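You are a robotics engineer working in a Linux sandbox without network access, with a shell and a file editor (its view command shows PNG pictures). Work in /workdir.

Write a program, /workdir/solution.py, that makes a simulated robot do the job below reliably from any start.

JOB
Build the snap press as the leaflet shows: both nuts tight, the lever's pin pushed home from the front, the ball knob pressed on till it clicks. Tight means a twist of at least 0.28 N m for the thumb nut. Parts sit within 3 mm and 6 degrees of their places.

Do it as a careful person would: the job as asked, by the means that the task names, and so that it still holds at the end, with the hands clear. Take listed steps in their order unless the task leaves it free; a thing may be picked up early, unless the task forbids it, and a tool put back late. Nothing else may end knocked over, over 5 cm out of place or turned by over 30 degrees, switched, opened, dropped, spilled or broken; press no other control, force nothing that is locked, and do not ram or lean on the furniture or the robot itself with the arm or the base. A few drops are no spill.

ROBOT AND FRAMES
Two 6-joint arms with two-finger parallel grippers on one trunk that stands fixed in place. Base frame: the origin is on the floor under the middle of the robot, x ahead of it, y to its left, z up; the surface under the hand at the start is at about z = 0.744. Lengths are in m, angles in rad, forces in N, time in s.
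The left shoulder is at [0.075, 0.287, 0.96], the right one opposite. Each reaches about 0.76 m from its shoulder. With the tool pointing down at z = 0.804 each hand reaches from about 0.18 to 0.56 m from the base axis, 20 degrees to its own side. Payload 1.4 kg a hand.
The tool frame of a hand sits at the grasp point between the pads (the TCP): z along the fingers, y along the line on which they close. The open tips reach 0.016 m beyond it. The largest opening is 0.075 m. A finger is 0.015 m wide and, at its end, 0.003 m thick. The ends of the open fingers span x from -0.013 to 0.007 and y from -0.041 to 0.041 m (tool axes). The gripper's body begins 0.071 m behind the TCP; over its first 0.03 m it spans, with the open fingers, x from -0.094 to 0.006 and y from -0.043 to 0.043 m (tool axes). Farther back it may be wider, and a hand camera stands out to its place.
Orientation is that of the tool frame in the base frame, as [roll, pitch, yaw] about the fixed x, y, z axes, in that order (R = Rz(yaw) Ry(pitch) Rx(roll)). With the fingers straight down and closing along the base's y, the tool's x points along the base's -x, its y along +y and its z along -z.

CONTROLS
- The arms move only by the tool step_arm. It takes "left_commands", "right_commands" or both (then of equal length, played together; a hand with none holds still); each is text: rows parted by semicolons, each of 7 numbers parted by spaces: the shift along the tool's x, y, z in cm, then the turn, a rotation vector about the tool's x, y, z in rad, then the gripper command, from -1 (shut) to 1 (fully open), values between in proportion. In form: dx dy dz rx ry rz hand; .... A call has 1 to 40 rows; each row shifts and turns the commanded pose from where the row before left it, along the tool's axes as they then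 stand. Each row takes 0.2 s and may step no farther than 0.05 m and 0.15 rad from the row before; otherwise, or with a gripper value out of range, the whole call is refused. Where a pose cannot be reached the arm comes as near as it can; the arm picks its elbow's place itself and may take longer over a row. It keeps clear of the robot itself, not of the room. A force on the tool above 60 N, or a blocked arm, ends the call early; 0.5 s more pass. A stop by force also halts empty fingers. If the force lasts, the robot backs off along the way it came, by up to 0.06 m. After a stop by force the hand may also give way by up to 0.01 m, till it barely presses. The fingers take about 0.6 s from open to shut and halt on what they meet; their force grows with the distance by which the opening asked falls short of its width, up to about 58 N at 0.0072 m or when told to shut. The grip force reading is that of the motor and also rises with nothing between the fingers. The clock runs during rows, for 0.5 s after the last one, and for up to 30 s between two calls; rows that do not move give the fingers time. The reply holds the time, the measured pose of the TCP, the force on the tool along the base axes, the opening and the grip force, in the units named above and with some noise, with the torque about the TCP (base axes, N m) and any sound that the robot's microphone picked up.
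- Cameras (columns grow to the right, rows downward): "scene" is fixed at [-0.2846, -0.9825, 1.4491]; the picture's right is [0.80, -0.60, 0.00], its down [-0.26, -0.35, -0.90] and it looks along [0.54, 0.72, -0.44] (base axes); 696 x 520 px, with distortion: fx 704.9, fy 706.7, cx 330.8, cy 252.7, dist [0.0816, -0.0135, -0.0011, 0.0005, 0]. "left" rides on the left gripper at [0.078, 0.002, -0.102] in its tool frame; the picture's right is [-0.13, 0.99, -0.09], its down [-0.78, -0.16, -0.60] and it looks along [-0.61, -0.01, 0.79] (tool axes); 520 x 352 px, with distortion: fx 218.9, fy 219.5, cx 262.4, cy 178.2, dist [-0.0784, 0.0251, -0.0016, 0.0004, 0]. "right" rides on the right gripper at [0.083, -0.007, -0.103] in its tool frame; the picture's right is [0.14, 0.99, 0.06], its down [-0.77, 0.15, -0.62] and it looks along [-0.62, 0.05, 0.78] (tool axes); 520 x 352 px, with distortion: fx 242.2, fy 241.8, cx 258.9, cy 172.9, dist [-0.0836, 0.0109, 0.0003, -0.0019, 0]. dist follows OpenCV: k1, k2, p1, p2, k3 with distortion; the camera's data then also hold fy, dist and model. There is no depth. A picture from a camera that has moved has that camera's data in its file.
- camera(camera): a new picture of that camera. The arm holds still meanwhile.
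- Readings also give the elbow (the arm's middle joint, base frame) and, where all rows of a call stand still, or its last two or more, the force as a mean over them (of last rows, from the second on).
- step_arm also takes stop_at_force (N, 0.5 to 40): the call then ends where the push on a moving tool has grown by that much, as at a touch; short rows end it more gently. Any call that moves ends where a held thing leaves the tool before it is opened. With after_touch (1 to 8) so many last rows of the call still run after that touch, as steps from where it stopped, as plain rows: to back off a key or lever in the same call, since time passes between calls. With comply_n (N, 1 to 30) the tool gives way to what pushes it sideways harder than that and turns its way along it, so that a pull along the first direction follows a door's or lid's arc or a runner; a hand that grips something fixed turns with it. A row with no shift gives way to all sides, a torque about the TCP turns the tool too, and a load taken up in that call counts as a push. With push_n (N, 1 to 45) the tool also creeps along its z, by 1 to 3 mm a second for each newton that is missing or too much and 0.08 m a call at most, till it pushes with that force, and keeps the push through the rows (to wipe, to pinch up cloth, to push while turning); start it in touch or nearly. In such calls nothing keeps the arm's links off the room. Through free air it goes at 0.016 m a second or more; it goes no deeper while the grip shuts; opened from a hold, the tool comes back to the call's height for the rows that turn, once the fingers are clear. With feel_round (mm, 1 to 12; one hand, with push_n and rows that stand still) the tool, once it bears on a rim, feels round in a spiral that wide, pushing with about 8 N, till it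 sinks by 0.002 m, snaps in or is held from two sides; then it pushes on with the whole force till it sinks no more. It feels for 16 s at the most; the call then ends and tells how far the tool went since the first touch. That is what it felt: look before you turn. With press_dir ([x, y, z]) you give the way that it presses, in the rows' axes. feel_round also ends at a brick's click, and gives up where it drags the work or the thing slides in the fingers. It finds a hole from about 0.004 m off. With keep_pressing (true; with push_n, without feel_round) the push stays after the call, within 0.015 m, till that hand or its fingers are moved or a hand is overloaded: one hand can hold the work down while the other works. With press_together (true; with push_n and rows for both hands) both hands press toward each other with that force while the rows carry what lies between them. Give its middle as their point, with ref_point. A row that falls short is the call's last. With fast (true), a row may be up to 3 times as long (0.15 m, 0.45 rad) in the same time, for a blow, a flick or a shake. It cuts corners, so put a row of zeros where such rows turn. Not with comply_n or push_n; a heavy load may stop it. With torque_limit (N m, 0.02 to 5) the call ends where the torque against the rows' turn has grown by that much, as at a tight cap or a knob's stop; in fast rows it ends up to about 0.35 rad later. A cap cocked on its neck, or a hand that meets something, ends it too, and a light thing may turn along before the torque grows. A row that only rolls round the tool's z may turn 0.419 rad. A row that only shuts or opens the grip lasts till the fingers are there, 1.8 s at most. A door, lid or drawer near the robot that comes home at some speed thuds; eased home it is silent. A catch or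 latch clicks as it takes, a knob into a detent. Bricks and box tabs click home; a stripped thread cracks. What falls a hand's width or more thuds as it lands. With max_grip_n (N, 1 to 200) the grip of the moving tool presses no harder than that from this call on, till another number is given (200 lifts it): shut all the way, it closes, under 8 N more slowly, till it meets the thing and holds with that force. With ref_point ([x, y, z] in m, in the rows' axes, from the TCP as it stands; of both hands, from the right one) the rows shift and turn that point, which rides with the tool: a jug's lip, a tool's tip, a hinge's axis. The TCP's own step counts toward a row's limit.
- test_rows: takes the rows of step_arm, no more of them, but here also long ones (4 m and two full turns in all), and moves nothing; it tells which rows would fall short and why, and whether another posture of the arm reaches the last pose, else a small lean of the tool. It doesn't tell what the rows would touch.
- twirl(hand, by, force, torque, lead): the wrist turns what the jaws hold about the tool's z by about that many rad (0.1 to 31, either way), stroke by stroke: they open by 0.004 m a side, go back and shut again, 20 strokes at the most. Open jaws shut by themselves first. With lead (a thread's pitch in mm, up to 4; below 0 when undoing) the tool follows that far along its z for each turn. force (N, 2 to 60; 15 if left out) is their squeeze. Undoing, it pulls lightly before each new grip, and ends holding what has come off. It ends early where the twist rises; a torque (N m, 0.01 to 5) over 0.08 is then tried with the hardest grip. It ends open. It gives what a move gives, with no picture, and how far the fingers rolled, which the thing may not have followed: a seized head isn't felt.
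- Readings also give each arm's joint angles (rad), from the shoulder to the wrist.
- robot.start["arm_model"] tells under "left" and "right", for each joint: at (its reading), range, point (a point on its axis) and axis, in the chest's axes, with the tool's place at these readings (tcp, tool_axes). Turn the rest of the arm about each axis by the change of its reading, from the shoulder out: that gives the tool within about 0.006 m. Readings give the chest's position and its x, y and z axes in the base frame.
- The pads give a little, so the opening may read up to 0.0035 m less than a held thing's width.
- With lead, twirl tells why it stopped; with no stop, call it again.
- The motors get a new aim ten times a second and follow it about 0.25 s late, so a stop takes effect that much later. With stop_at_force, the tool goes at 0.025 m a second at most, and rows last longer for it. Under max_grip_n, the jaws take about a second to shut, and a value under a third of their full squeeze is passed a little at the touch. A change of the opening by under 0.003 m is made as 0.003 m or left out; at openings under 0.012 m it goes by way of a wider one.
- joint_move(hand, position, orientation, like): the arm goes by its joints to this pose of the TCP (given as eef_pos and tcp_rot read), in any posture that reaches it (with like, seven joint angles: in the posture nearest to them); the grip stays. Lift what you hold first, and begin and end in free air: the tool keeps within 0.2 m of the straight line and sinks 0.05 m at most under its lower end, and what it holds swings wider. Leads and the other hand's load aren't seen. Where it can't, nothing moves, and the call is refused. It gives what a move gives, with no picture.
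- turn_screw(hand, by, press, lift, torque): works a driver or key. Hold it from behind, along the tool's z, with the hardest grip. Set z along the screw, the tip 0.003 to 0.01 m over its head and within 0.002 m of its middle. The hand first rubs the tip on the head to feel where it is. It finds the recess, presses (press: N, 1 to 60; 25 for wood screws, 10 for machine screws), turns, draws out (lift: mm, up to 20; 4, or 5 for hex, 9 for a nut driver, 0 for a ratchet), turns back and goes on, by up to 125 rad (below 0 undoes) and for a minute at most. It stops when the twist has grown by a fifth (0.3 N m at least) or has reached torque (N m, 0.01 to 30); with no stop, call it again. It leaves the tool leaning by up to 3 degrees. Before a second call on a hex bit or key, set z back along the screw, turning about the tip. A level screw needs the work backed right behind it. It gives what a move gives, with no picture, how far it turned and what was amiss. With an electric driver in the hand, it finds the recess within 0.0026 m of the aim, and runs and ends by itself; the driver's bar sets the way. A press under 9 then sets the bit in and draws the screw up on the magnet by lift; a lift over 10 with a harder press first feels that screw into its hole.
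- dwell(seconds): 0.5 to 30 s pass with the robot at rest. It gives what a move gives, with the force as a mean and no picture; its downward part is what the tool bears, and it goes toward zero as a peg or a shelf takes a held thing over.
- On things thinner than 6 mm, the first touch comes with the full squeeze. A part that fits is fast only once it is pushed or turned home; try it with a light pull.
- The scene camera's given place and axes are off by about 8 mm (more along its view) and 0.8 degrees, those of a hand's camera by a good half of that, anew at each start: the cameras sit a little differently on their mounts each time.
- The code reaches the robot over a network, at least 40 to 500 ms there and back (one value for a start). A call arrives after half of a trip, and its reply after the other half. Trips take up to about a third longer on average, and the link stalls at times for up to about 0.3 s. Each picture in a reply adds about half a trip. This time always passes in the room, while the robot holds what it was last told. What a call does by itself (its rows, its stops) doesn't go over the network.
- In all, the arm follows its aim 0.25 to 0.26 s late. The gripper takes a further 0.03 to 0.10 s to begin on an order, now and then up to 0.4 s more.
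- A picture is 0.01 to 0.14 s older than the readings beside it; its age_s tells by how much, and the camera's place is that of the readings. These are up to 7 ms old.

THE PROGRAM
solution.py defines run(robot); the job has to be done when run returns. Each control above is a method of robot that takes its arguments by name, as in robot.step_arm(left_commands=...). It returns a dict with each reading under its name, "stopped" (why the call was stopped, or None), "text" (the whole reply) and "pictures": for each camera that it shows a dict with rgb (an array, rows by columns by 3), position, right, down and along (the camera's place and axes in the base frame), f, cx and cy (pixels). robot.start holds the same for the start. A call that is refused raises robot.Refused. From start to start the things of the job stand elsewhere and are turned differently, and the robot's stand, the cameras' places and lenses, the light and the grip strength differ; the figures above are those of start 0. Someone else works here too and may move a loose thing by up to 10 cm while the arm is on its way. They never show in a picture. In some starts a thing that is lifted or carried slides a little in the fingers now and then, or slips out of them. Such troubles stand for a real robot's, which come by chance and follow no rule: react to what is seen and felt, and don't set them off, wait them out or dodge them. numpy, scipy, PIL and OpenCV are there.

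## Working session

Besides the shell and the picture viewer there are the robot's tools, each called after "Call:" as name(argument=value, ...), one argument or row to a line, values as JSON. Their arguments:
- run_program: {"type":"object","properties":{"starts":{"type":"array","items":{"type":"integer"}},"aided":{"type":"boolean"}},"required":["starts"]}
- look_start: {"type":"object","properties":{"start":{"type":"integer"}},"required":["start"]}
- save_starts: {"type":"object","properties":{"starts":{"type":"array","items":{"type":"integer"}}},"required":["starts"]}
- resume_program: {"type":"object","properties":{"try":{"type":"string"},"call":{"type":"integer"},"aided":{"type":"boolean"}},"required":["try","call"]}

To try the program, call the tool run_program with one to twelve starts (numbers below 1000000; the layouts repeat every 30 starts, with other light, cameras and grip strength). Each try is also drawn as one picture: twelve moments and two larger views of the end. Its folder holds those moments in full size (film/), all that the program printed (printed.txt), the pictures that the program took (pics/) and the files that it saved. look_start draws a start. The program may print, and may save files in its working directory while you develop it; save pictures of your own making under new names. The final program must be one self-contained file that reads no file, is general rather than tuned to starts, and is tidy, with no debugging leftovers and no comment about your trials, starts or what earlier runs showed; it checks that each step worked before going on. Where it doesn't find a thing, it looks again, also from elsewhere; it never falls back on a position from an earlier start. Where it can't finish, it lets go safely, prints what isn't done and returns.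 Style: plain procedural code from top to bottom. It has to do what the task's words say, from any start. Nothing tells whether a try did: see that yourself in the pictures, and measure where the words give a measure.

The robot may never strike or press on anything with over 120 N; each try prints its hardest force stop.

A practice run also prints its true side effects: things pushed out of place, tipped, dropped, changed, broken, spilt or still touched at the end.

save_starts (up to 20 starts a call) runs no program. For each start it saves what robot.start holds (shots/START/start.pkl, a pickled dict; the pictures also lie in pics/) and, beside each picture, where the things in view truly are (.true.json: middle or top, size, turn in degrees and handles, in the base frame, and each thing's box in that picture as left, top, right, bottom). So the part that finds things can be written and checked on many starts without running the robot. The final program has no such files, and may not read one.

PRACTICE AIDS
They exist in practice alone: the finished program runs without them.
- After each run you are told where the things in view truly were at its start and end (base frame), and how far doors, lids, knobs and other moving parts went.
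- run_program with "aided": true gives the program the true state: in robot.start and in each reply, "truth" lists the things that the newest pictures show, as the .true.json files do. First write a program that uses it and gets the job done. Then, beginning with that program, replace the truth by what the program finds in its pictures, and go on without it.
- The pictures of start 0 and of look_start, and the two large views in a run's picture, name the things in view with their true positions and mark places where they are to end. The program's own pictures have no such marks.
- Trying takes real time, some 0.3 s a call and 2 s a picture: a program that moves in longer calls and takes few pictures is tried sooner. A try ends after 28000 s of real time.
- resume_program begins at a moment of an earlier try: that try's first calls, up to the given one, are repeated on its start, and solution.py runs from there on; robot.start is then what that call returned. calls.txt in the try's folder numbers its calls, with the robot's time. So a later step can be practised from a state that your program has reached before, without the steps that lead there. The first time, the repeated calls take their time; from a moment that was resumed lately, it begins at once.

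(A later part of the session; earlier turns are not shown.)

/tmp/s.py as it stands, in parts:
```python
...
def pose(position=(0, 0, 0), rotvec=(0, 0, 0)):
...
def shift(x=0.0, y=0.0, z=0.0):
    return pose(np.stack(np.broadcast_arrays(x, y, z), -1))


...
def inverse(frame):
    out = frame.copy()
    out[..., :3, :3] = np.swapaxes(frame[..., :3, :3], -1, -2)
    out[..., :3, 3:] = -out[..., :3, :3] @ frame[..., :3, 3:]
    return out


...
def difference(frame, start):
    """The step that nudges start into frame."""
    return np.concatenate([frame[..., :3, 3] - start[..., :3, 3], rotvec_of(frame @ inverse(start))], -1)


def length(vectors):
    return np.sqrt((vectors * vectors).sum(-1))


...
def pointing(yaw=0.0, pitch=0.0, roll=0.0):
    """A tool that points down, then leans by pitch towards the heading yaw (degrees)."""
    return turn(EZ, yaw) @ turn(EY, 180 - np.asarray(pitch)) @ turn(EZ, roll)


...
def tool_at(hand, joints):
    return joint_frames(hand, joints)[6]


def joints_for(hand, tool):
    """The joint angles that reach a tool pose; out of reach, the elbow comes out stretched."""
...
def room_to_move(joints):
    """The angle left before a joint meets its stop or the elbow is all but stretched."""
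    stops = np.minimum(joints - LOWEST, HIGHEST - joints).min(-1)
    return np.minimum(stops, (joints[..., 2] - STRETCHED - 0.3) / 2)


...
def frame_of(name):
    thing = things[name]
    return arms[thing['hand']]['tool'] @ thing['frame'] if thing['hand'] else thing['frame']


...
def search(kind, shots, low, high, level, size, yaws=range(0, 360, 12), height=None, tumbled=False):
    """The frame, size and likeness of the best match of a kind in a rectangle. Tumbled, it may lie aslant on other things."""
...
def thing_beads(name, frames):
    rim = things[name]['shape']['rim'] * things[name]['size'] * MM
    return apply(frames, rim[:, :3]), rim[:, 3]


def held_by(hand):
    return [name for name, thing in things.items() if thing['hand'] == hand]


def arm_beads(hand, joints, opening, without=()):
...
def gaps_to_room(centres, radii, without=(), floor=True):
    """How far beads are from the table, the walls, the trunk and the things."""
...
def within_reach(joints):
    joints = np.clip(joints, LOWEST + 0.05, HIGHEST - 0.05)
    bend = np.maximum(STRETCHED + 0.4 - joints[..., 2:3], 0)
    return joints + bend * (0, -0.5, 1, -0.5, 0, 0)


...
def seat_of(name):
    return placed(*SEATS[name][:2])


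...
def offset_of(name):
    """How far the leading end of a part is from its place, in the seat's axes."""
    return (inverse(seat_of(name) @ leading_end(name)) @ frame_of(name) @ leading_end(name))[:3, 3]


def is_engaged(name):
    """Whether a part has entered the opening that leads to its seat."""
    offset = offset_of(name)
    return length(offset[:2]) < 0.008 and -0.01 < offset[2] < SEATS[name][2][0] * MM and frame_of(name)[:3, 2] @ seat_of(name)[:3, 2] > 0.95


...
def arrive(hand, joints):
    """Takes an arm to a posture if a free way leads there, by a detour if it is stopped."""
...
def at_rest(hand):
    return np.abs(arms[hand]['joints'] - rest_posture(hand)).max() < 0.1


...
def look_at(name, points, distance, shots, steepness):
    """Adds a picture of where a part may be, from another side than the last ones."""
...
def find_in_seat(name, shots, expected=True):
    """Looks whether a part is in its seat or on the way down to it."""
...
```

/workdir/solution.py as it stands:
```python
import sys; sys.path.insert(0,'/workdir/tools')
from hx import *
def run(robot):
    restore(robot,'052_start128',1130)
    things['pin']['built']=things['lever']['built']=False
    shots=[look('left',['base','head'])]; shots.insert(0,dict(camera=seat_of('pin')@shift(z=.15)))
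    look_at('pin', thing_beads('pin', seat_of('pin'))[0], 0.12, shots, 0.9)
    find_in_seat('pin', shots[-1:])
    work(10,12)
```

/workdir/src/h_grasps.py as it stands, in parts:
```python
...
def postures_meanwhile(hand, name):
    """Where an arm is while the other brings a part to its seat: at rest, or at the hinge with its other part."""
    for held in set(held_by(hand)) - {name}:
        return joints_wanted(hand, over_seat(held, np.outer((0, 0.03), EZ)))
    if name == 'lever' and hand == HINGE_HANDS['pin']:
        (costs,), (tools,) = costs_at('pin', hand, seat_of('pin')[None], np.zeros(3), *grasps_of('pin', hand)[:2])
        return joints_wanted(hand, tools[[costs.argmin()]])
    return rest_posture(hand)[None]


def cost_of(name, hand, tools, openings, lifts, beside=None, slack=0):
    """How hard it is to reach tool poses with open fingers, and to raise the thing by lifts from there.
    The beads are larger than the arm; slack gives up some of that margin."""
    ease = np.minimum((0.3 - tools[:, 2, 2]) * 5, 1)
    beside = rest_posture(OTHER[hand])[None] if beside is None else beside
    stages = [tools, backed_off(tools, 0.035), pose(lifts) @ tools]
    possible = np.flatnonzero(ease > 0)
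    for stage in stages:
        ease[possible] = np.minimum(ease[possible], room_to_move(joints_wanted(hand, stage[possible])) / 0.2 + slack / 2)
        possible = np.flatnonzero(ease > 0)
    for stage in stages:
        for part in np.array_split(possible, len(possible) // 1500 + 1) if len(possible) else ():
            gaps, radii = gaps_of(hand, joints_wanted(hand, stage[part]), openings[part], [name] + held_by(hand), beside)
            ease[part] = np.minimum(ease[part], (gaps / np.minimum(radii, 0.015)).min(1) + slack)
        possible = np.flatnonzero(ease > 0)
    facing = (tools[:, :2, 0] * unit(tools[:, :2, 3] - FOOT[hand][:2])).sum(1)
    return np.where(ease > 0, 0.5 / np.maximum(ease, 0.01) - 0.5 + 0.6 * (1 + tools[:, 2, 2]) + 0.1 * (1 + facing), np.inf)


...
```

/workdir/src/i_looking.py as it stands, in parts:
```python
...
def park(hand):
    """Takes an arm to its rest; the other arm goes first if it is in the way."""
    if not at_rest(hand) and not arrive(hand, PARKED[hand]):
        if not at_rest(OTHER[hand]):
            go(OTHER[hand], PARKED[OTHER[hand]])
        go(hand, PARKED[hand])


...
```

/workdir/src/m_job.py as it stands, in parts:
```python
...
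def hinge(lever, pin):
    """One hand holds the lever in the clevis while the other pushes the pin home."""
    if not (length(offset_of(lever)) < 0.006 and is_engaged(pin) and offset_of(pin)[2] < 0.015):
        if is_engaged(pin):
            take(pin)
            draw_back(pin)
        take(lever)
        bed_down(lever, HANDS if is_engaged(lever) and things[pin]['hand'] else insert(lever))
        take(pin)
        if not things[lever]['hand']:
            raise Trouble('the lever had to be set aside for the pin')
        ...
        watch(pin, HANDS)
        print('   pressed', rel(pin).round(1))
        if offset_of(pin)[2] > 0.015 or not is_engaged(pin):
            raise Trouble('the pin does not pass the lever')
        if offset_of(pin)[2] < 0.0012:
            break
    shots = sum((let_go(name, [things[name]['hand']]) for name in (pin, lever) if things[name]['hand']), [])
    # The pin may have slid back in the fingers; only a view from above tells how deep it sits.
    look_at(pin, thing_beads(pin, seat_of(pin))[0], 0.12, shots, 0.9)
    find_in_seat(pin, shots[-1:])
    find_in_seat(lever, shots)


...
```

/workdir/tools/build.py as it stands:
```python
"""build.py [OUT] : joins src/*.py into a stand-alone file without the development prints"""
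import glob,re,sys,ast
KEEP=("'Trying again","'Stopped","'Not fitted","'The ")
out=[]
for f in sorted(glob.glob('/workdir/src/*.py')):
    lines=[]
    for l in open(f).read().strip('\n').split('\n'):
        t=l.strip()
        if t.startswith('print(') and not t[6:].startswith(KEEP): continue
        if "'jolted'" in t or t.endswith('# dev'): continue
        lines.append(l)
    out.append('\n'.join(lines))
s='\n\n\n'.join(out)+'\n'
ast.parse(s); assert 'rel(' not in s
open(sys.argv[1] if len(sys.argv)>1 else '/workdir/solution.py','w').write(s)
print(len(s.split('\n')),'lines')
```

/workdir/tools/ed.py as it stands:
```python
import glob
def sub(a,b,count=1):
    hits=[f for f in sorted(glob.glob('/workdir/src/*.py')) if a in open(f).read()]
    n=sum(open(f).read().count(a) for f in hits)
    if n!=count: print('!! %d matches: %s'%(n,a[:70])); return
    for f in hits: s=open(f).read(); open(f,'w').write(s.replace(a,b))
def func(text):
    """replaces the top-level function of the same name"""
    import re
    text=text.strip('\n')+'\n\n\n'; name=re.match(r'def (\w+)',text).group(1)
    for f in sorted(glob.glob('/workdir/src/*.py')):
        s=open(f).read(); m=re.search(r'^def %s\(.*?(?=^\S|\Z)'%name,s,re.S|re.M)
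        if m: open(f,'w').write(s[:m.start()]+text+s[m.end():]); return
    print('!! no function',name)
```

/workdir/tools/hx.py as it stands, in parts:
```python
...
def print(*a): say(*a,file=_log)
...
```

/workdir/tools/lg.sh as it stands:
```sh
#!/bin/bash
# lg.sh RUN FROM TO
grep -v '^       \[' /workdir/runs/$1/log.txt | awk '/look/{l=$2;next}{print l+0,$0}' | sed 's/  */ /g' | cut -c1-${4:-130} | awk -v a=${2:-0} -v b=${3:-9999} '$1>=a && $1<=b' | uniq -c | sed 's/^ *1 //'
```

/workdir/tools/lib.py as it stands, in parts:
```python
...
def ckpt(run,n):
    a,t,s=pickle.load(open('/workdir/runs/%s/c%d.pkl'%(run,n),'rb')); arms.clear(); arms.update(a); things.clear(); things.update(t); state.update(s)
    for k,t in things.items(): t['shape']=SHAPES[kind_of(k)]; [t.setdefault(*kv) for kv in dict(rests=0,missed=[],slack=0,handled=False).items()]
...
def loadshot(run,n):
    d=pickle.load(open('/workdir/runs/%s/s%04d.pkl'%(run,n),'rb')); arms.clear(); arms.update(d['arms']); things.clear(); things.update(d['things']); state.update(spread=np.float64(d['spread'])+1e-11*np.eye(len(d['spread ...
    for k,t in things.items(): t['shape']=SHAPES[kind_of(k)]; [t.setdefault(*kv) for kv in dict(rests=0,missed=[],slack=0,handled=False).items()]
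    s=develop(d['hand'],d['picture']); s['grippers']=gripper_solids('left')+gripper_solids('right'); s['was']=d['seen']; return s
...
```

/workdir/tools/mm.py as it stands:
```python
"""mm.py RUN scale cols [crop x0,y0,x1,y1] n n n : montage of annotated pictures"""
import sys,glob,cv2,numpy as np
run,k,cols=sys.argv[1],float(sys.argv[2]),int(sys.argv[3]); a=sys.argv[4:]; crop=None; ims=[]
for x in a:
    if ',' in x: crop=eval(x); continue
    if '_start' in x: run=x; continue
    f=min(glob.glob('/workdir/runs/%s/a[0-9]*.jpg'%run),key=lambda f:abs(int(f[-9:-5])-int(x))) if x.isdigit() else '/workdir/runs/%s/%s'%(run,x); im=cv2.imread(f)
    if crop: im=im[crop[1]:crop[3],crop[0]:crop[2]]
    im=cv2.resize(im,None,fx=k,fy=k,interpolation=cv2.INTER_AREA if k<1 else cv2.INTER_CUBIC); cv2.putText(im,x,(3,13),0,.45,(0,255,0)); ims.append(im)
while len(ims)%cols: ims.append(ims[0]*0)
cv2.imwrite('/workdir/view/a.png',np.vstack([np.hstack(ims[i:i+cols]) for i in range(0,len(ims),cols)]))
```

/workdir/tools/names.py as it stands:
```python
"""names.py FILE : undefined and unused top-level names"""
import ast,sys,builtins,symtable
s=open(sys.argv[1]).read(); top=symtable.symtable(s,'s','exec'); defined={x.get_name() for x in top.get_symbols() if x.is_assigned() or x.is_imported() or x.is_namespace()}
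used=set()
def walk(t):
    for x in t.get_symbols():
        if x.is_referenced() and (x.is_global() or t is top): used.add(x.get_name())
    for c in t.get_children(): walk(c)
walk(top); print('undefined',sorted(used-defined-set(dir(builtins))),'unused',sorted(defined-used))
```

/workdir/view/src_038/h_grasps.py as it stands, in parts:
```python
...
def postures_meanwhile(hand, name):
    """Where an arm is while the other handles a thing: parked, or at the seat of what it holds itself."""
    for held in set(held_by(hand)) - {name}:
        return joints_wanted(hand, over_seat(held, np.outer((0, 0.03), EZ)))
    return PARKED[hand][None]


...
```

Call:
resume_program(
  try="052_start128",
  call=1130,
)

```text
start 128: the program ran to its end; ended at 2967 s after 327 calls; force stops 0; side effects: press pin on the floor; press lever is still touched; picture: runs/053_start128/film.png
truly, at the start (base frame, m): die table middle [0.638, 0.301, 0.752], turned -10.0 degrees; edge fence middle [0.593, -0.4, 0.758], turned -149.0 degrees; lower die middle [0.502, -0.235, 0.78], turned -93.0 degrees; return spring middle [0.422, -0.182, 0.794], turned -105.0 degrees; return spring middle [0.394, -0.289, 0.794], turned -105.0 degrees; guide bar middle [0.341, 0.297, 0.769], turned 89.0 degrees; ram middle [0.513, -0.35, 0.798], turned -127.0 degrees; press head middle [0.634, 0.298, 0.788], turned -109.0 degrees; press lever middle [0.433, 0.298, 0.772], turned 110.0 degrees; pivot pin middle [0.508, -0.292, 0.774], turned -154.0 degrees; thumb nut middle [0.408, -0.236, 0.775], turned 44.0 degrees; thumb nut middle [0.379, -0.343, 0.775], turned -123.0 degrees; ball knob middle [0.308, -0.218, 0.76], turned -87.0 degrees; cone spring middle [0.367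, -0.545, 0.776], turned -120.0 degrees; tension disc middle [0.394, -0.499, 0.77], turned -120.0 degrees; tension nut middle [0.417, -0.574, 0.774], turned -120.0 degrees
truly, at the end (base frame, m): die table middle [0.455, -0.021, 0.77], turned 89.0 degrees; edge fence middle [0.494, -0.022, 0.776], turned -91.0 degrees; lower die middle [0.455, -0.021, 0.776], turned -105.0 degrees; return spring middle [0.454, -0.09, 0.788], turned -135.0 degrees; return spring middle [0.456, 0.048, 0.788], turned -65.0 degrees; guide bar middle [0.455, -0.022, 0.818], turned -91.0 degrees; ram middle [0.455, -0.022, 0.842], turned -102.0 degrees; press head middle [0.455, -0.022, 0.877], turned -90.0 degrees; press lever middle [0.457, 0.015, 0.934], turned 66.0 degrees; thumb nut middle [0.456, 0.048, 0.868], turned 137.0 degrees; thumb nut middle [0.454, -0.09, 0.868], turned 27.0 degrees; ball knob middle [0.308, -0.218, 0.76], turned -87.0 degrees; parts board middle [0.425, 0.28, 0.754], turned -91.0 degrees; leaflet middle [0.661, -0.045, 0.88], turned -89.0 degrees; peg board middle [0.401, -0.263, 0.759], turned -105.0 degrees; pin rack middle [0.508, -0.293, 0.763], turned -85.0 degrees
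the pin cannot be fitted
1274
```

```bash
cd /workdir; sed 's/  */ /g' runs/053_start128/log.txt | cut -c1-150 | head -110
```

```text
restored; differs [np.float64(0.2), np.float64(0.2)]
 look 1131 l he54
 look 1134 r he57 pe75 ra73 nu66 gu60 le77! di67 kn74
confirm pin [0.48] [ 0.1 -0.1 6.4 -0.4 -0.1 0. ]
CHECKPOINT 1134 10 pin t=2039
pick pin right 1.1 skew 0
 look 1136 r ba70 he75 sp70 sp68 ra76 nu56 nu73 lo62 ra53 pi55 gu67 le57 di69
 look 1138 r ba71 he70 sp66 sp69 pe75 ra77 nu59 nu70 lo66 ra54 pi55 gu70 le71 di63
 look 1142 r ba70 he76 sp68 sp72 pe75 ra77 nu56 nu54 lo68 ra59 pi71 gu70 le73 di61
grip pin right w 17.2 16.4 s 0.982 [ 0. -0.5 0.1]
 look 1146 r ba70 he77 sp69 sp72 nu47 nu53 lo70 ra59 gu74 di59
 [ 0. 0.8 47. ] [0. 0. 1.] [-4.9 1.3 51.6] [0.8 0.9 0.1] [-0.4 0.5 -1. ]
pick lever left 1.1 skew 0
 [1148] stopped in row 5 (right hand): the held thing left the tool; the commanded pose is now the measured one heard: thud, thud | stopped in row 5 (
Trying again: the pin slipped out
 [1149] heard: thud, thud
 look 1151 r ba71 he65 sp64 pe77 ra75 nu65 lo58 ra33 gu67 di67 kn82
 look 1154 r ba77 he47 pe69! nu18 nu74! ra16 le31 fe74 kn83
find_near pin [0.08 0.07 0.09 0.09 0.08 0. 0.01] [ 0.25 -0.105 0.745] [-0.057 0.848 0.527]
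confirm pin [] [-147.2 -56.9 200.1 104.6 112.3 29. ]
 look 1156 r ba73 he57 sp72 pe79 ra78 nu60 gu63 di67 fe80 kn83
find_near pin [0.08 0.08 0.08 0.07 0.07 0.01 0.02] [ 0.27 -0.263 0.752] [0. 0.988 0.153]
confirm pin [0.15 0.21 0.31] [-139.8 -214. 177. -71.4 -60.3 -78.1]
 look 1158 r ba80 he70 sp66 pe84 ra72 nu71 lo70 gu68 di65 kn86!
find_near pin [0. 0. 0. 0. 0. 0.02 0.03] [ 0.51 -0.245 0.778] [0. 0. 1.]
 look 1160 r ba70 he59 sp72 pe73 ra78 nu41 lo59 ra54 gu60 le24 di55 kn76
 look 1162 r ba71 sp61 pe73 ra77 lo65 gu66 di60 fe66 kn59!
 look 1164 r ba66 sp63 pe80 ra62 lo13 gu56 di59 fe69
 look 1166 r pe80 ra62
 look 1168 r pe75 ra77 kn59!
find_near pin [0.07 0.11 0.13 0.12 0.13 0.03 0.03] [ 0.254 -0.527 0.762] [-0.031 0.992 -0.12 ]
confirm pin [0.17 0.65] [-129.6 -479.6 186.3 -122.4 -124.6 3.6]
 look 1170 r ba75 sp72 pe78 ra86 fe76 kn75
confirm pin [0.07] [-129.6 -479.6 186.4 -122.4 -124.6 3.6]
 look 1172 r ba74 he70 sp65 sp63 pe82 ra78 nu32 nu58 lo72 ra59 gu67 le22 di61
 look 1176 l pe71 kn54
 look 1178 l ba67 sp69 lo64 gu54 di57
 look 1181 l 
 look 1183 l 
find_near pin [0.04 0.04 0.04 0.04 0.04 0.03 0.02] [ 0.56 -0.022 0.779] [0. 1. 0.031]
pick lever left 0.7 skew 0
 look 1185 l he36 pe45 ra61 nu48 gu60 le18 fe73 kn79
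Trying again: the lever is not where it was
 look 1189 r ba76 he54 nu32 nu69 gu57 di82 fe78
 look 1191 r ba64 he59 sp58 sp65 ra77 nu19 nu72 lo33 ra42 gu65 di70
confirm lever [0.53 0.68] [ 0.1 -0. -1.5 -5.2 -0.4 2.2]
 look 1193 r ba67 he63 sp67 pe80 nu63 lo75 ra63 gu66 le83 di65
 look 1195 r ba76 sp69 pe76 ra71 nu55 gu72 fe73
find_near pin [0.03 0.03 0.03 0.04 0.04 0. 0.03] [ 0.485 -0.115 0.846] [0.002 0.996 0.093]
 look 1197 r ba67 he59 sp64 pe82 ra79 nu33 nu73 lo62 ra69 gu70 le68 di71 kn88
find_near pin [0.05 0.06 0.06 0.06 0.06 0.01 0.03] [ 0.277 -0.019 0.768] [0.082 0.948 0.308]
 look 1199 r ba76 he65 sp52 sp73 pe84 ra76 nu66 nu74 lo65 ra53 gu61 le75 di67 kn85
find_near pin [0.08 0. 0.07 0.08 0.08 0. 0.03] [ 0.257 -0.189 0.748] [ 0. 1. -0.023]
confirm pin [0.31 0.39] [-144.1 -140.4 190.9 -68.6 -70.3 -68.2]
 look 1201 r sp68 pe68 ra74 kn80
 look 1203 r pe82 ra73 kn78
 look 1205 r pe76 ra72
 look 1207 r pe79 ra67
 look 1209 r pe68 ra79
find_near pin [0.04 0.04 0.04 0.04 0. 0. 0.03] [ 0.257 -0.492 0.749] [ 0. 0.956 -0.293]
 look 1211 r ba78 he70 sp64 sp74 pe82 ra78 nu68 nu72 lo68 gu70 di71
 look 1214 l ba73 pe77 kn73
 look 1216 l ba56 he52 sp61 sp63 nu58 lo56 ra52 gu63 le57 di58 fe70
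 look 1218 l 
 look 1220 l sp54 pe63 kn86
find_near pin [0.06 0.06 0. 0.05 0.05 0.03 0.03] [0.285 0.269 0.773] [ 0. 0.961 -0.278]
pick lever left 0.8 skew 0
 look 1222 l he61 pe61 ra64 nu46 le51 kn80
 look 1224 l he61 pe53 ra67 nu41 le50 fe66 kn73
 look 1228 l he70 ra68 nu29 le52 fe66 kn78
grip lever left w 9.8 9.4 s 0.982 [0.6 0.3 0.6]
 look 1232 l he68 nu44 gu64 fe68
 look 1234 l he67 nu45 gu66 fe72
 look 1235 r ba64 he68 sp78 nu78 nu83 lo65 ra62! gu64 di67 fe80
entered lever 1
 [ 0. 5. 12.] [0. 0. 0.] [-0.5 4.3 12.4] [-0.2 -0.1 0.2] [-0.9 0. -1.3]
 [ 0. 5. -1.] [-0. -0. -1.5] [-0.6 6. -0.8] [ 0.3 -0.1 0.3] [-0.1 0.3 1.7]
 [ 0. -3. -1.] (0, -2.0, -1) [-0.3 0.2 -0.1] [-0.1 0.2 0.2] [-3. 5.6 -0.5]
 look 1239 l he71 nu41 fe67
 look 1240 r ba66 he69 sp78 nu76 nu78 lo61 ra58 gu66 di68 fe80
 place [-0.1 0.8 -0.1 -0.2 0.2 0.2]
 look 1242 r ba83 sp75 pe85 nu70 lo66 ra61 gu87 di79
 look 1244 r he55 pe72 ra71 nu68 gu75 di74 fe82 kn80
find_near pin [0.12 0.12 0.11 0.1 0.11 0.02 0.03] [ 0.272 -0.122 0.75 ] [ 0. 0.999 -0.033]
confirm pin [0.24 0.3 ] [-141.9 -72.8 177.6 -63.4 -66. -70.8]
 look 1246 r ba73 he46 sp64 pe73 ra74 nu61 gu56 di76 kn78
find_near pin [0. 0. 0. 0. 0. 0.01 0.04] [ 0.508 -0.245 0.778] [0. 0. 1.]
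 look 1248 r ba72 he74 sp68 sp72 pe82 ra73 nu48 nu64 lo63 ra49 gu64 le68 di62 kn85
find_near pin [0. 0. 0. 0. 0. 0.01 0.03] [ 0.508 -0.245 0.778] [0. 0. 1.]
 look 1250 r he54 pe77 ra66 nu76 gu53! di75 fe82 kn79
 look 1252 r ba66 he51 sp64 pe73 ra71 nu60 nu58 lo54 gu67 di57 fe63 kn78
 look 1254 r sp59 pe79 ra60
 look 1256 r ra68
 look 1258 r pe76 kn77
find_near pin [0. 0.06 0.06 0.05 0.06 0. 0.04] [ 0.257 -0.469 0.745] [0. 0.966 0.26 ]
 look 1260 r ba79 he72 sp81 sp84 nu73 nu83 lo70 ra65 gu84 le79 di76 kn93
 look 1262 r le71
 look 1264 r ba72 sp69 sp63 pe78 ra81 lo62 ra31 gu65 di62 fe83
 look 1266 r 
find_near pin [0.12 0.11 0.12 0.12 0.12 0.02 0.03] [ 0.26 -0.05 0.751] [-0.074 0.972 -0.223]
confirm pin [0.21 0.16 0.37 0.12 0.33] [-140.7 -1.5 191.9 -54.4 -75.2 -65.3]
 [ 1. 1.2 40. ] [0. 0. 1.] [ 1.4 -1.9 36.2] [-0.4 -0.2 -0. ] [ 0.8 -0.1 -1.7]
aside lever 5.7
 [1269] right hand out of reach, approached as far as the arm can: row 7 (row 7: the arm would meet the robot's body; short by 0.005 m and 0.017 rad)
 look 1273 l ba59 sp62 gu54 di60
 look 1279 l ba52 he57 sp71 pe72 ra73 nu77 gu62 di72 kn71
confirm lever [0.51] [ -88.6 -129.4 -139.7 -0.1 0.1 30.8]
Trying again: the pin is not to be seen
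 look 1282 r ba69 he67 sp58 pe78 ra67 nu59 lo67 ra51 gu64 le69 di62 kn78
 look 1284 r he65 pe76 ra72 nu71 le73 fe88 kn81
```

```bash
cd /workdir/tools; cat > /tmp/a.py <<'E'
from lib import *
def rel(name):
    d=difference(inverse(seat_of(name))@frame_of(name),pose()); return np.r_[d[:3]*1000,d[3:]/DEG].round(1)
for n in (1131,1134,1136,1138,1142):
    s=loadshot('053_start128',n); print(n,rel('lever'),rel('pin'),rel('head'))
ckpt('053_start128',1134); print(offset_of('lever'),offset_of('pin'),is_engaged('pin'))
E
python - < /tmp/a.py; cd ..; python tools/mm.py 053_start128 0.7 2 1134 1136
```

```text
1131 [-0.  0. -0.  0.  0.  0.] [-0.  0. -0.  0.  0. -0.] [ 0.2 -0.7  0.3 -0.1  0.1  0.4]
1134 [ 9.  -1.8 -0.4 -2.9  5.2 -0.6] [ 0. -0.  0.  0.  0. -0.] [ 0.2 -0.7  0.3 -0.1  0.1  0.4]
1136 [ 8.7 -0.8 -0.2 -2.1  5.3  0.2] [ 0.3 -0.3  6.2  0.1  0.1 -0. ] [ 0.2 -0.8  0.3 -0.1  0.1  0.4]
1138 [ 8.5 -0.3 -0.1 -1.9  5.5  0.6] [ 0.4 -0.2  6.3  0.1  0.6  0.1] [ 0.2 -0.8  0.3 -0.1  0.1  0.4]
1142 [ 8.4  0.2 -0.  -1.8  5.1  0.9] [ 0.4 -0.2  6.3  0.3  0.7 -0.1] [ 0.2 -0.8  0.3 -0.1  0.1  0.4]
[ 0.008 -0.002 -0.   ] [ 0.    -0.     0.006] True
```

View /workdir/view/a.png

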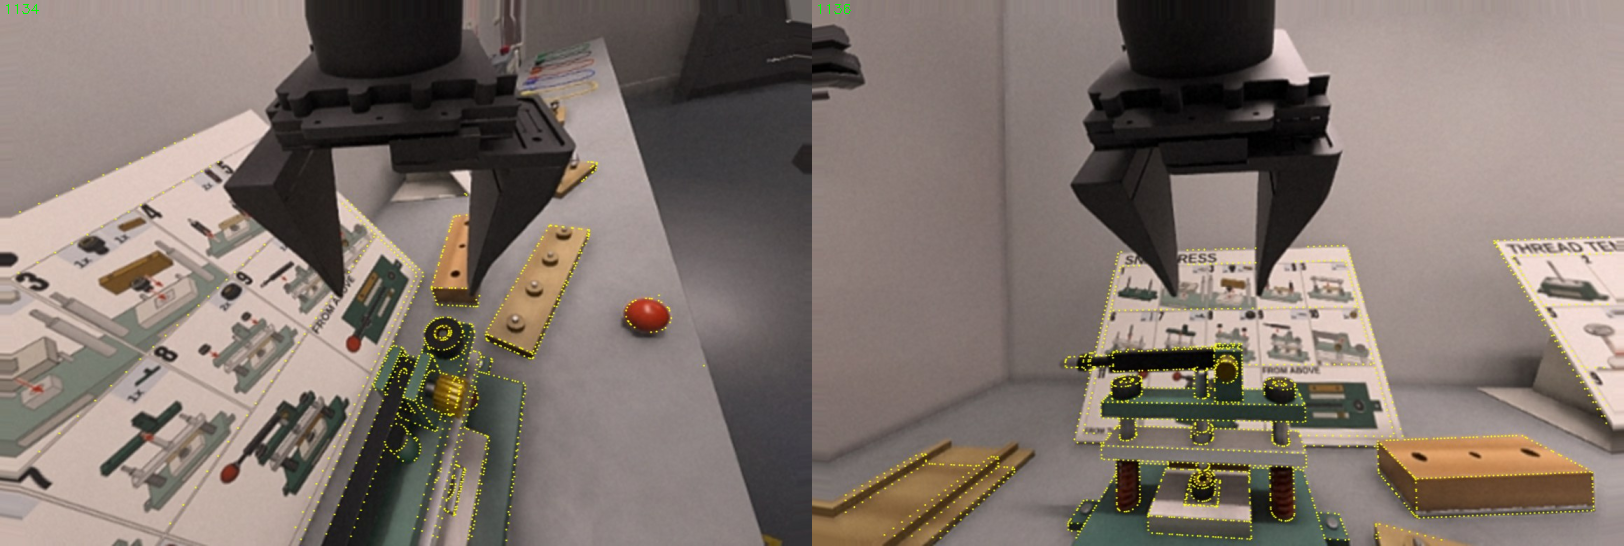

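```bash
cd /workdir/tools; cat > /tmp/a.py <<'E'
from ed import *
sub("""    look_at(pin, thing_beads(pin, seat_of(pin))[0], 0.12, shots, 0.9)
    find_in_seat(pin, shots[-1:])
""","""    further = shots.copy()
    look_at(pin, thing_beads(pin, seat_of(pin))[0], 0.12, further, 0.9)
    find_in_seat(pin, further[-1:])
""")
sub("if not (length(offset_of(lever)) < 0.006 and is_engaged(pin)","if not (length(offset_of(lever) / (2, 1, 1)) < 0.0065 and is_engaged(pin)")
func('''
def rest_posture(hand, put_down=None):
    """An arm that holds a part waits low over the middle of the table, or stays if the part is in its seat."""
    held = set(held_by(hand)) - {put_down}
    if any(map(is_engaged, held)):
        return arms[hand]['joints']
    if held:
        return within_reach(joints_for(hand, frame_of('base') @ shift(-0.02, 0.25 * np.sign(FOOT[hand][1]), 0.15) @ pointing(0, 18)))
    return PARKED[hand]
''')
sub("    return rest_posture(hand)[None]\n","    return PARKED[hand][None]\n")
sub("beside = rest_posture(OTHER[hand])[None] if","beside = rest_posture(OTHER[hand], name)[None] if")
sub("""    if not at_rest(hand) and not arrive(hand, PARKED[hand]):
        if not at_rest(OTHER[hand]):
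            go(OTHER[hand], PARKED[OTHER[hand]])
        go(hand, PARKED[hand])""","""    if not at_rest(hand) and not arrive(hand, rest_posture(hand)):
        if not at_rest(OTHER[hand]):
            go(OTHER[hand], rest_posture(OTHER[hand]))
        go(hand, PARKED[hand])""")
sub("def rest_posture(hand, put_down=None):","def rest_posture(hand, rid_of=None):"); sub("- {put_down}","- {rid_of}")
E
python - < /tmp/a.py; grep -n "PARKED\|rest_posture\|at_rest" ../src/*.py | cut -c1-140; cat > /tmp/a.py <<'E'
from lib import *
import re,glob
for f in sorted(glob.glob('/workdir/runs/05[12]_*/log.txt')):
    m=re.search(r'CHECKPOINT (\d+) 10',open(f).read())
    if not m: continue
    ckpt(f.split('/')[3],int(m.group(1))); o=[]
    for hand in HANDS:
        t=frame_of('base') @ shift(-0.02, 0.25 * np.sign(FOOT[hand][1]), 0.15) @ pointing(0, 18); q=within_reach(joints_for(hand,t))
        o+=[room_to_move(q).round(2),(length((tool_at(hand,q)-t)[:3,3])*1000).round(),(gaps_to_room(*arm_beads(hand,q[None],0.017)).min()*1000).round()]
    print(f.split('/')[3],frame_of('base')[:2,3],np.array(o))
E
python - < /tmp/a.py
```

```text
../src/g_clear.py:19:PARKED = {hand: joints_for(hand, shift(0.32, FOOT[hand][1] - 0.04, 1.035) @ pointing(-10, 8)) for hand in HANDS}
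../src/h_grasps.py:81:def rest_posture(hand, rid_of=None):
../src/h_grasps.py:88:    return PARKED[hand]
../src/h_grasps.py:98:    return PARKED[hand][None]
../src/h_grasps.py:105:    beside = rest_posture(OTHER[hand], name)[None] if beside is None else beside
../src/i_looking.py:28:def at_rest(hand):
../src/i_looking.py:29:    return np.abs(arms[hand]['joints'] - rest_posture(hand)).max() < 0.1
../src/i_looking.py:34:    if not at_rest(hand) and not arrive(hand, rest_posture(hand)):
../src/i_looking.py:35:        if not at_rest(OTHER[hand]):
../src/i_looking.py:36:            go(OTHER[hand], rest_posture(OTHER[hand]))
../src/i_looking.py:37:        go(hand, PARKED[hand])
051_start101 [0.463 0.004] [ 0.62  0.   40.    0.61  0.   40.  ]
051_start102 [0.433 0.109] [ 0.66  0.   40.    0.59  0.   40.  ]
051_start104 [0.396 0.08 ] [ 0.75  0.   40.    0.72  0.   40.  ]
051_start106 [0.451 0.01 ] [ 0.62  0.   40.    0.63  0.   40.  ]
051_start119 [0.355 0.159] [ 0.83  0.   40.    0.66  0.   40.  ]
051_start122 [0.517 0.031] [ 0.45  0.   40.    0.45  0.   40.  ]
051_start123 [0.432 0.098] [ 0.72  0.   40.    0.55  0.   40.  ]
051_start126 [0.423 0.033] [ 0.68  0.   40.    0.72  0.   40.  ]
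051_start130 [ 0.518 -0.005] [ 0.4   0.   40.    0.51  0.   40.  ]
051_start97 [ 0.456 -0.   ] [ 0.58  0.   40.    0.66  0.   40.  ]
051_start99 [0.487 0.028] [ 0.55  0.   40.    0.52  0.   40.  ]
052_start107 [0.472 0.038] [ 0.55  0.   40.    0.6   0.   40.  ]
052_start108 [ 0.434 -0.073] [ 0.57  0.   40.    0.75  0.   40.  ]
052_start110 [0.389 0.141] [ 0.76  0.   40.    0.63  0.   40.  ]
052_start111 [ 0.43  -0.007] [ 0.68  0.   40.    0.7   0.   40.  ]
052_start112 [ 0.402 -0.03 ] [ 0.73  0.   40.    0.75  0.   40.  ]
052_start113 [ 0.494 -0.017] [ 0.48  0.   40.    0.57  0.   40.  ]
052_start120 [0.393 0.007] [ 0.77  0.   40.    0.75  0.   40.  ]
052_start128 [ 0.463 -0.032] [ 0.56  0.   40.    0.63  0.   40.  ]
052_start133 [0.466 0.082] [ 0.56  0.   40.    0.58  0.   40.  ]
052_start135 [0.453 0.121] [ 0.63  0.   40.    0.52  0.   40.  ]
052_start139 [0.376 0.043] [ 0.82  0.   40.    0.76  0.   40.  ]
052_start147 [0.396 0.102] [ 0.76  0.   40.    0.69  0.   40.  ]
```

```bash
cd /workdir; python tools/build.py /tmp/s.py; python tools/names.py /tmp/s.py
```

```text
2346 lines
undefined [] unused ['run', 'set_in']
```

Call:
resume_program(
  try="052_start128",
  call=1130,
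)

```text
start 128: the program ran to its end; ended at 2160 s after 88 calls; force stops 0; side effects: none; picture: runs/054_start128/film.png
truly, at the start (base frame, m): die table middle [0.638, 0.301, 0.752], turned -10.0 degrees; edge fence middle [0.593, -0.4, 0.758], turned -149.0 degrees; lower die middle [0.502, -0.235, 0.78], turned -93.0 degrees; return spring middle [0.422, -0.182, 0.794], turned -105.0 degrees; return spring middle [0.394, -0.289, 0.794], turned -105.0 degrees; guide bar middle [0.341, 0.297, 0.769], turned 89.0 degrees; ram middle [0.513, -0.35, 0.798], turned -127.0 degrees; press head middle [0.634, 0.298, 0.788], turned -109.0 degrees; press lever middle [0.433, 0.298, 0.772], turned 110.0 degrees; pivot pin middle [0.508, -0.292, 0.774], turned -154.0 degrees; thumb nut middle [0.408, -0.236, 0.775], turned 44.0 degrees; thumb nut middle [0.379, -0.343, 0.775], turned -123.0 degrees; ball knob middle [0.308, -0.218, 0.76], turned -87.0 degrees; cone spring middle [0.367, -0.545, 0.776], turned -120.0 degrees; tension disc middle [0.394, -0.499, 0.77], turned -120.0 degrees; tension nut middle [0.417, -0.574, 0.774], turned -120.0 degrees
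truly, at the end (base frame, m): die table middle [0.455, -0.021, 0.77], turned 89.0 degrees; edge fence middle [0.494, -0.022, 0.776], turned -91.0 degrees; lower die middle [0.455, -0.021, 0.776], turned -105.0 degrees; return spring middle [0.454, -0.09, 0.788], turned -135.0 degrees; return spring middle [0.456, 0.048, 0.788], turned -65.0 degrees; guide bar middle [0.455, -0.022, 0.818], turned -91.0 degrees; ram middle [0.455, -0.022, 0.842], turned -102.0 degrees; press head middle [0.455, -0.022, 0.877], turned -90.0 degrees; press lever middle [0.456, 0.028, 0.893], turned 98.0 degrees; pivot pin middle [0.45, -0.046, 0.895], turned 90.0 degrees; thumb nut middle [0.456, 0.048, 0.868], turned 136.0 degrees; thumb nut middle [0.454, -0.09, 0.868], turned 27.0 degrees; ball knob middle [0.456, 0.106, 0.89], turned -3.0 degrees; peg board middle [0.401, -0.263, 0.759], turned -105.0 degrees; parts board middle [0.425, 0.28, 0.754], turned -91.0 degrees; tension disc middle [0.394, -0.499, 0.77], turned -120.0 degrees
BUILT
182
```

```bash
cd /workdir; sh tools/lg.sh 054_start128 | head -30
```

```text
0 restored; differs [np.float64(0.4), np.float64(0.2)]
1134 confirm pin [0.45] [ 0. -0. 6.1 -0.3 -1. -0. ]
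1134 CHECKPOINT 1134 10 pin t=2039
1134 pick pin right 1.1 skew 0
1142 grip pin right w 17.2 16.4 s 0.982 [-0. -0.4 -0. ]
1146 guided [1.1 0.4]
1163 pressed [ 0.6 0.5 0.3 0.1 0. -0. ]
1169 confirm pin [0.56] [0. 0.1 0.1 0.4 1.3 0. ]
1169 confirm lever [0.77] [ 0. 0.2 1.6 -2. 2. 0.1]
1169 DONE lever [ 0. 0.2 1.6 -2. 2. 0.1]
1169 DONE pin [0. 0.1 0.1 0.4 1.3 0. ]
1169 CHECKPOINT 1169 11 knob t=2085
1169 pick knob left 0.9 skew 0
1178 grip knob left w 32.6 32.0 s 0.982 [ 0.2 -1.2 1.3]
1184 carry knob 0.4 0.01
1197 entered knob 1
1197 [1208] heard: snap
1211 swing 0.1
1216 confirm knob [0.6 0.78] [ 0.1 -0. 0.2 0.2 -2.1 -0. ]
1216 DONE knob [ 0.1 -0. 0.2 0.2 -2.1 -0. ]
1216 BUILT
1216 CHECKPOINT 1218 end t=2160
```

```bash
cd /workdir; cat tools/driver.py; wc -l src/*; cat tools/lg.sh
```

```text
import sys; sys.path.insert(0,'/workdir/tools')
from hx import *
def run(robot):
    begin(Rob(robot)); work(None,99)
   161 src/a_geometry.py
   127 src/b_shapes.py
   198 src/c_belief.py
   219 src/d_vision.py
   144 src/e_search.py
   108 src/f_motion.py
   121 src/g_clear.py
   288 src/h_grasps.py
   268 src/i_looking.py
   335 src/j_handling.py
   129 src/k_fitting.py
    71 src/l_nuts.py
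   198 src/m_job.py
  2367 total
#!/bin/bash
# lg.sh RUN FROM TO
grep -v '^       \[' /workdir/runs/$1/log.txt | awk '/look/{l=$2;next}{print l+0,$0}' | sed 's/  */ /g' | cut -c1-${4:-130} | awk -v a=${2:-0} -v b=${3:-9999} '$1>=a && $1<=b' | uniq -c | sed 's/^ *1 //'
```

```bash
cd /workdir; cp tools/driver.py solution.py; rm -rf /tmp/src_055; cp -r src /tmp/src_055; python tools/build.py /tmp/sol_055.py; python tools/names.py /tmp/sol_055.py; df -h /workdir | tail -1; nproc
```

```text
2346 lines
undefined [] unused ['run', 'set_in']
/dev/vda        252G   30G   52G  37% /
2
```

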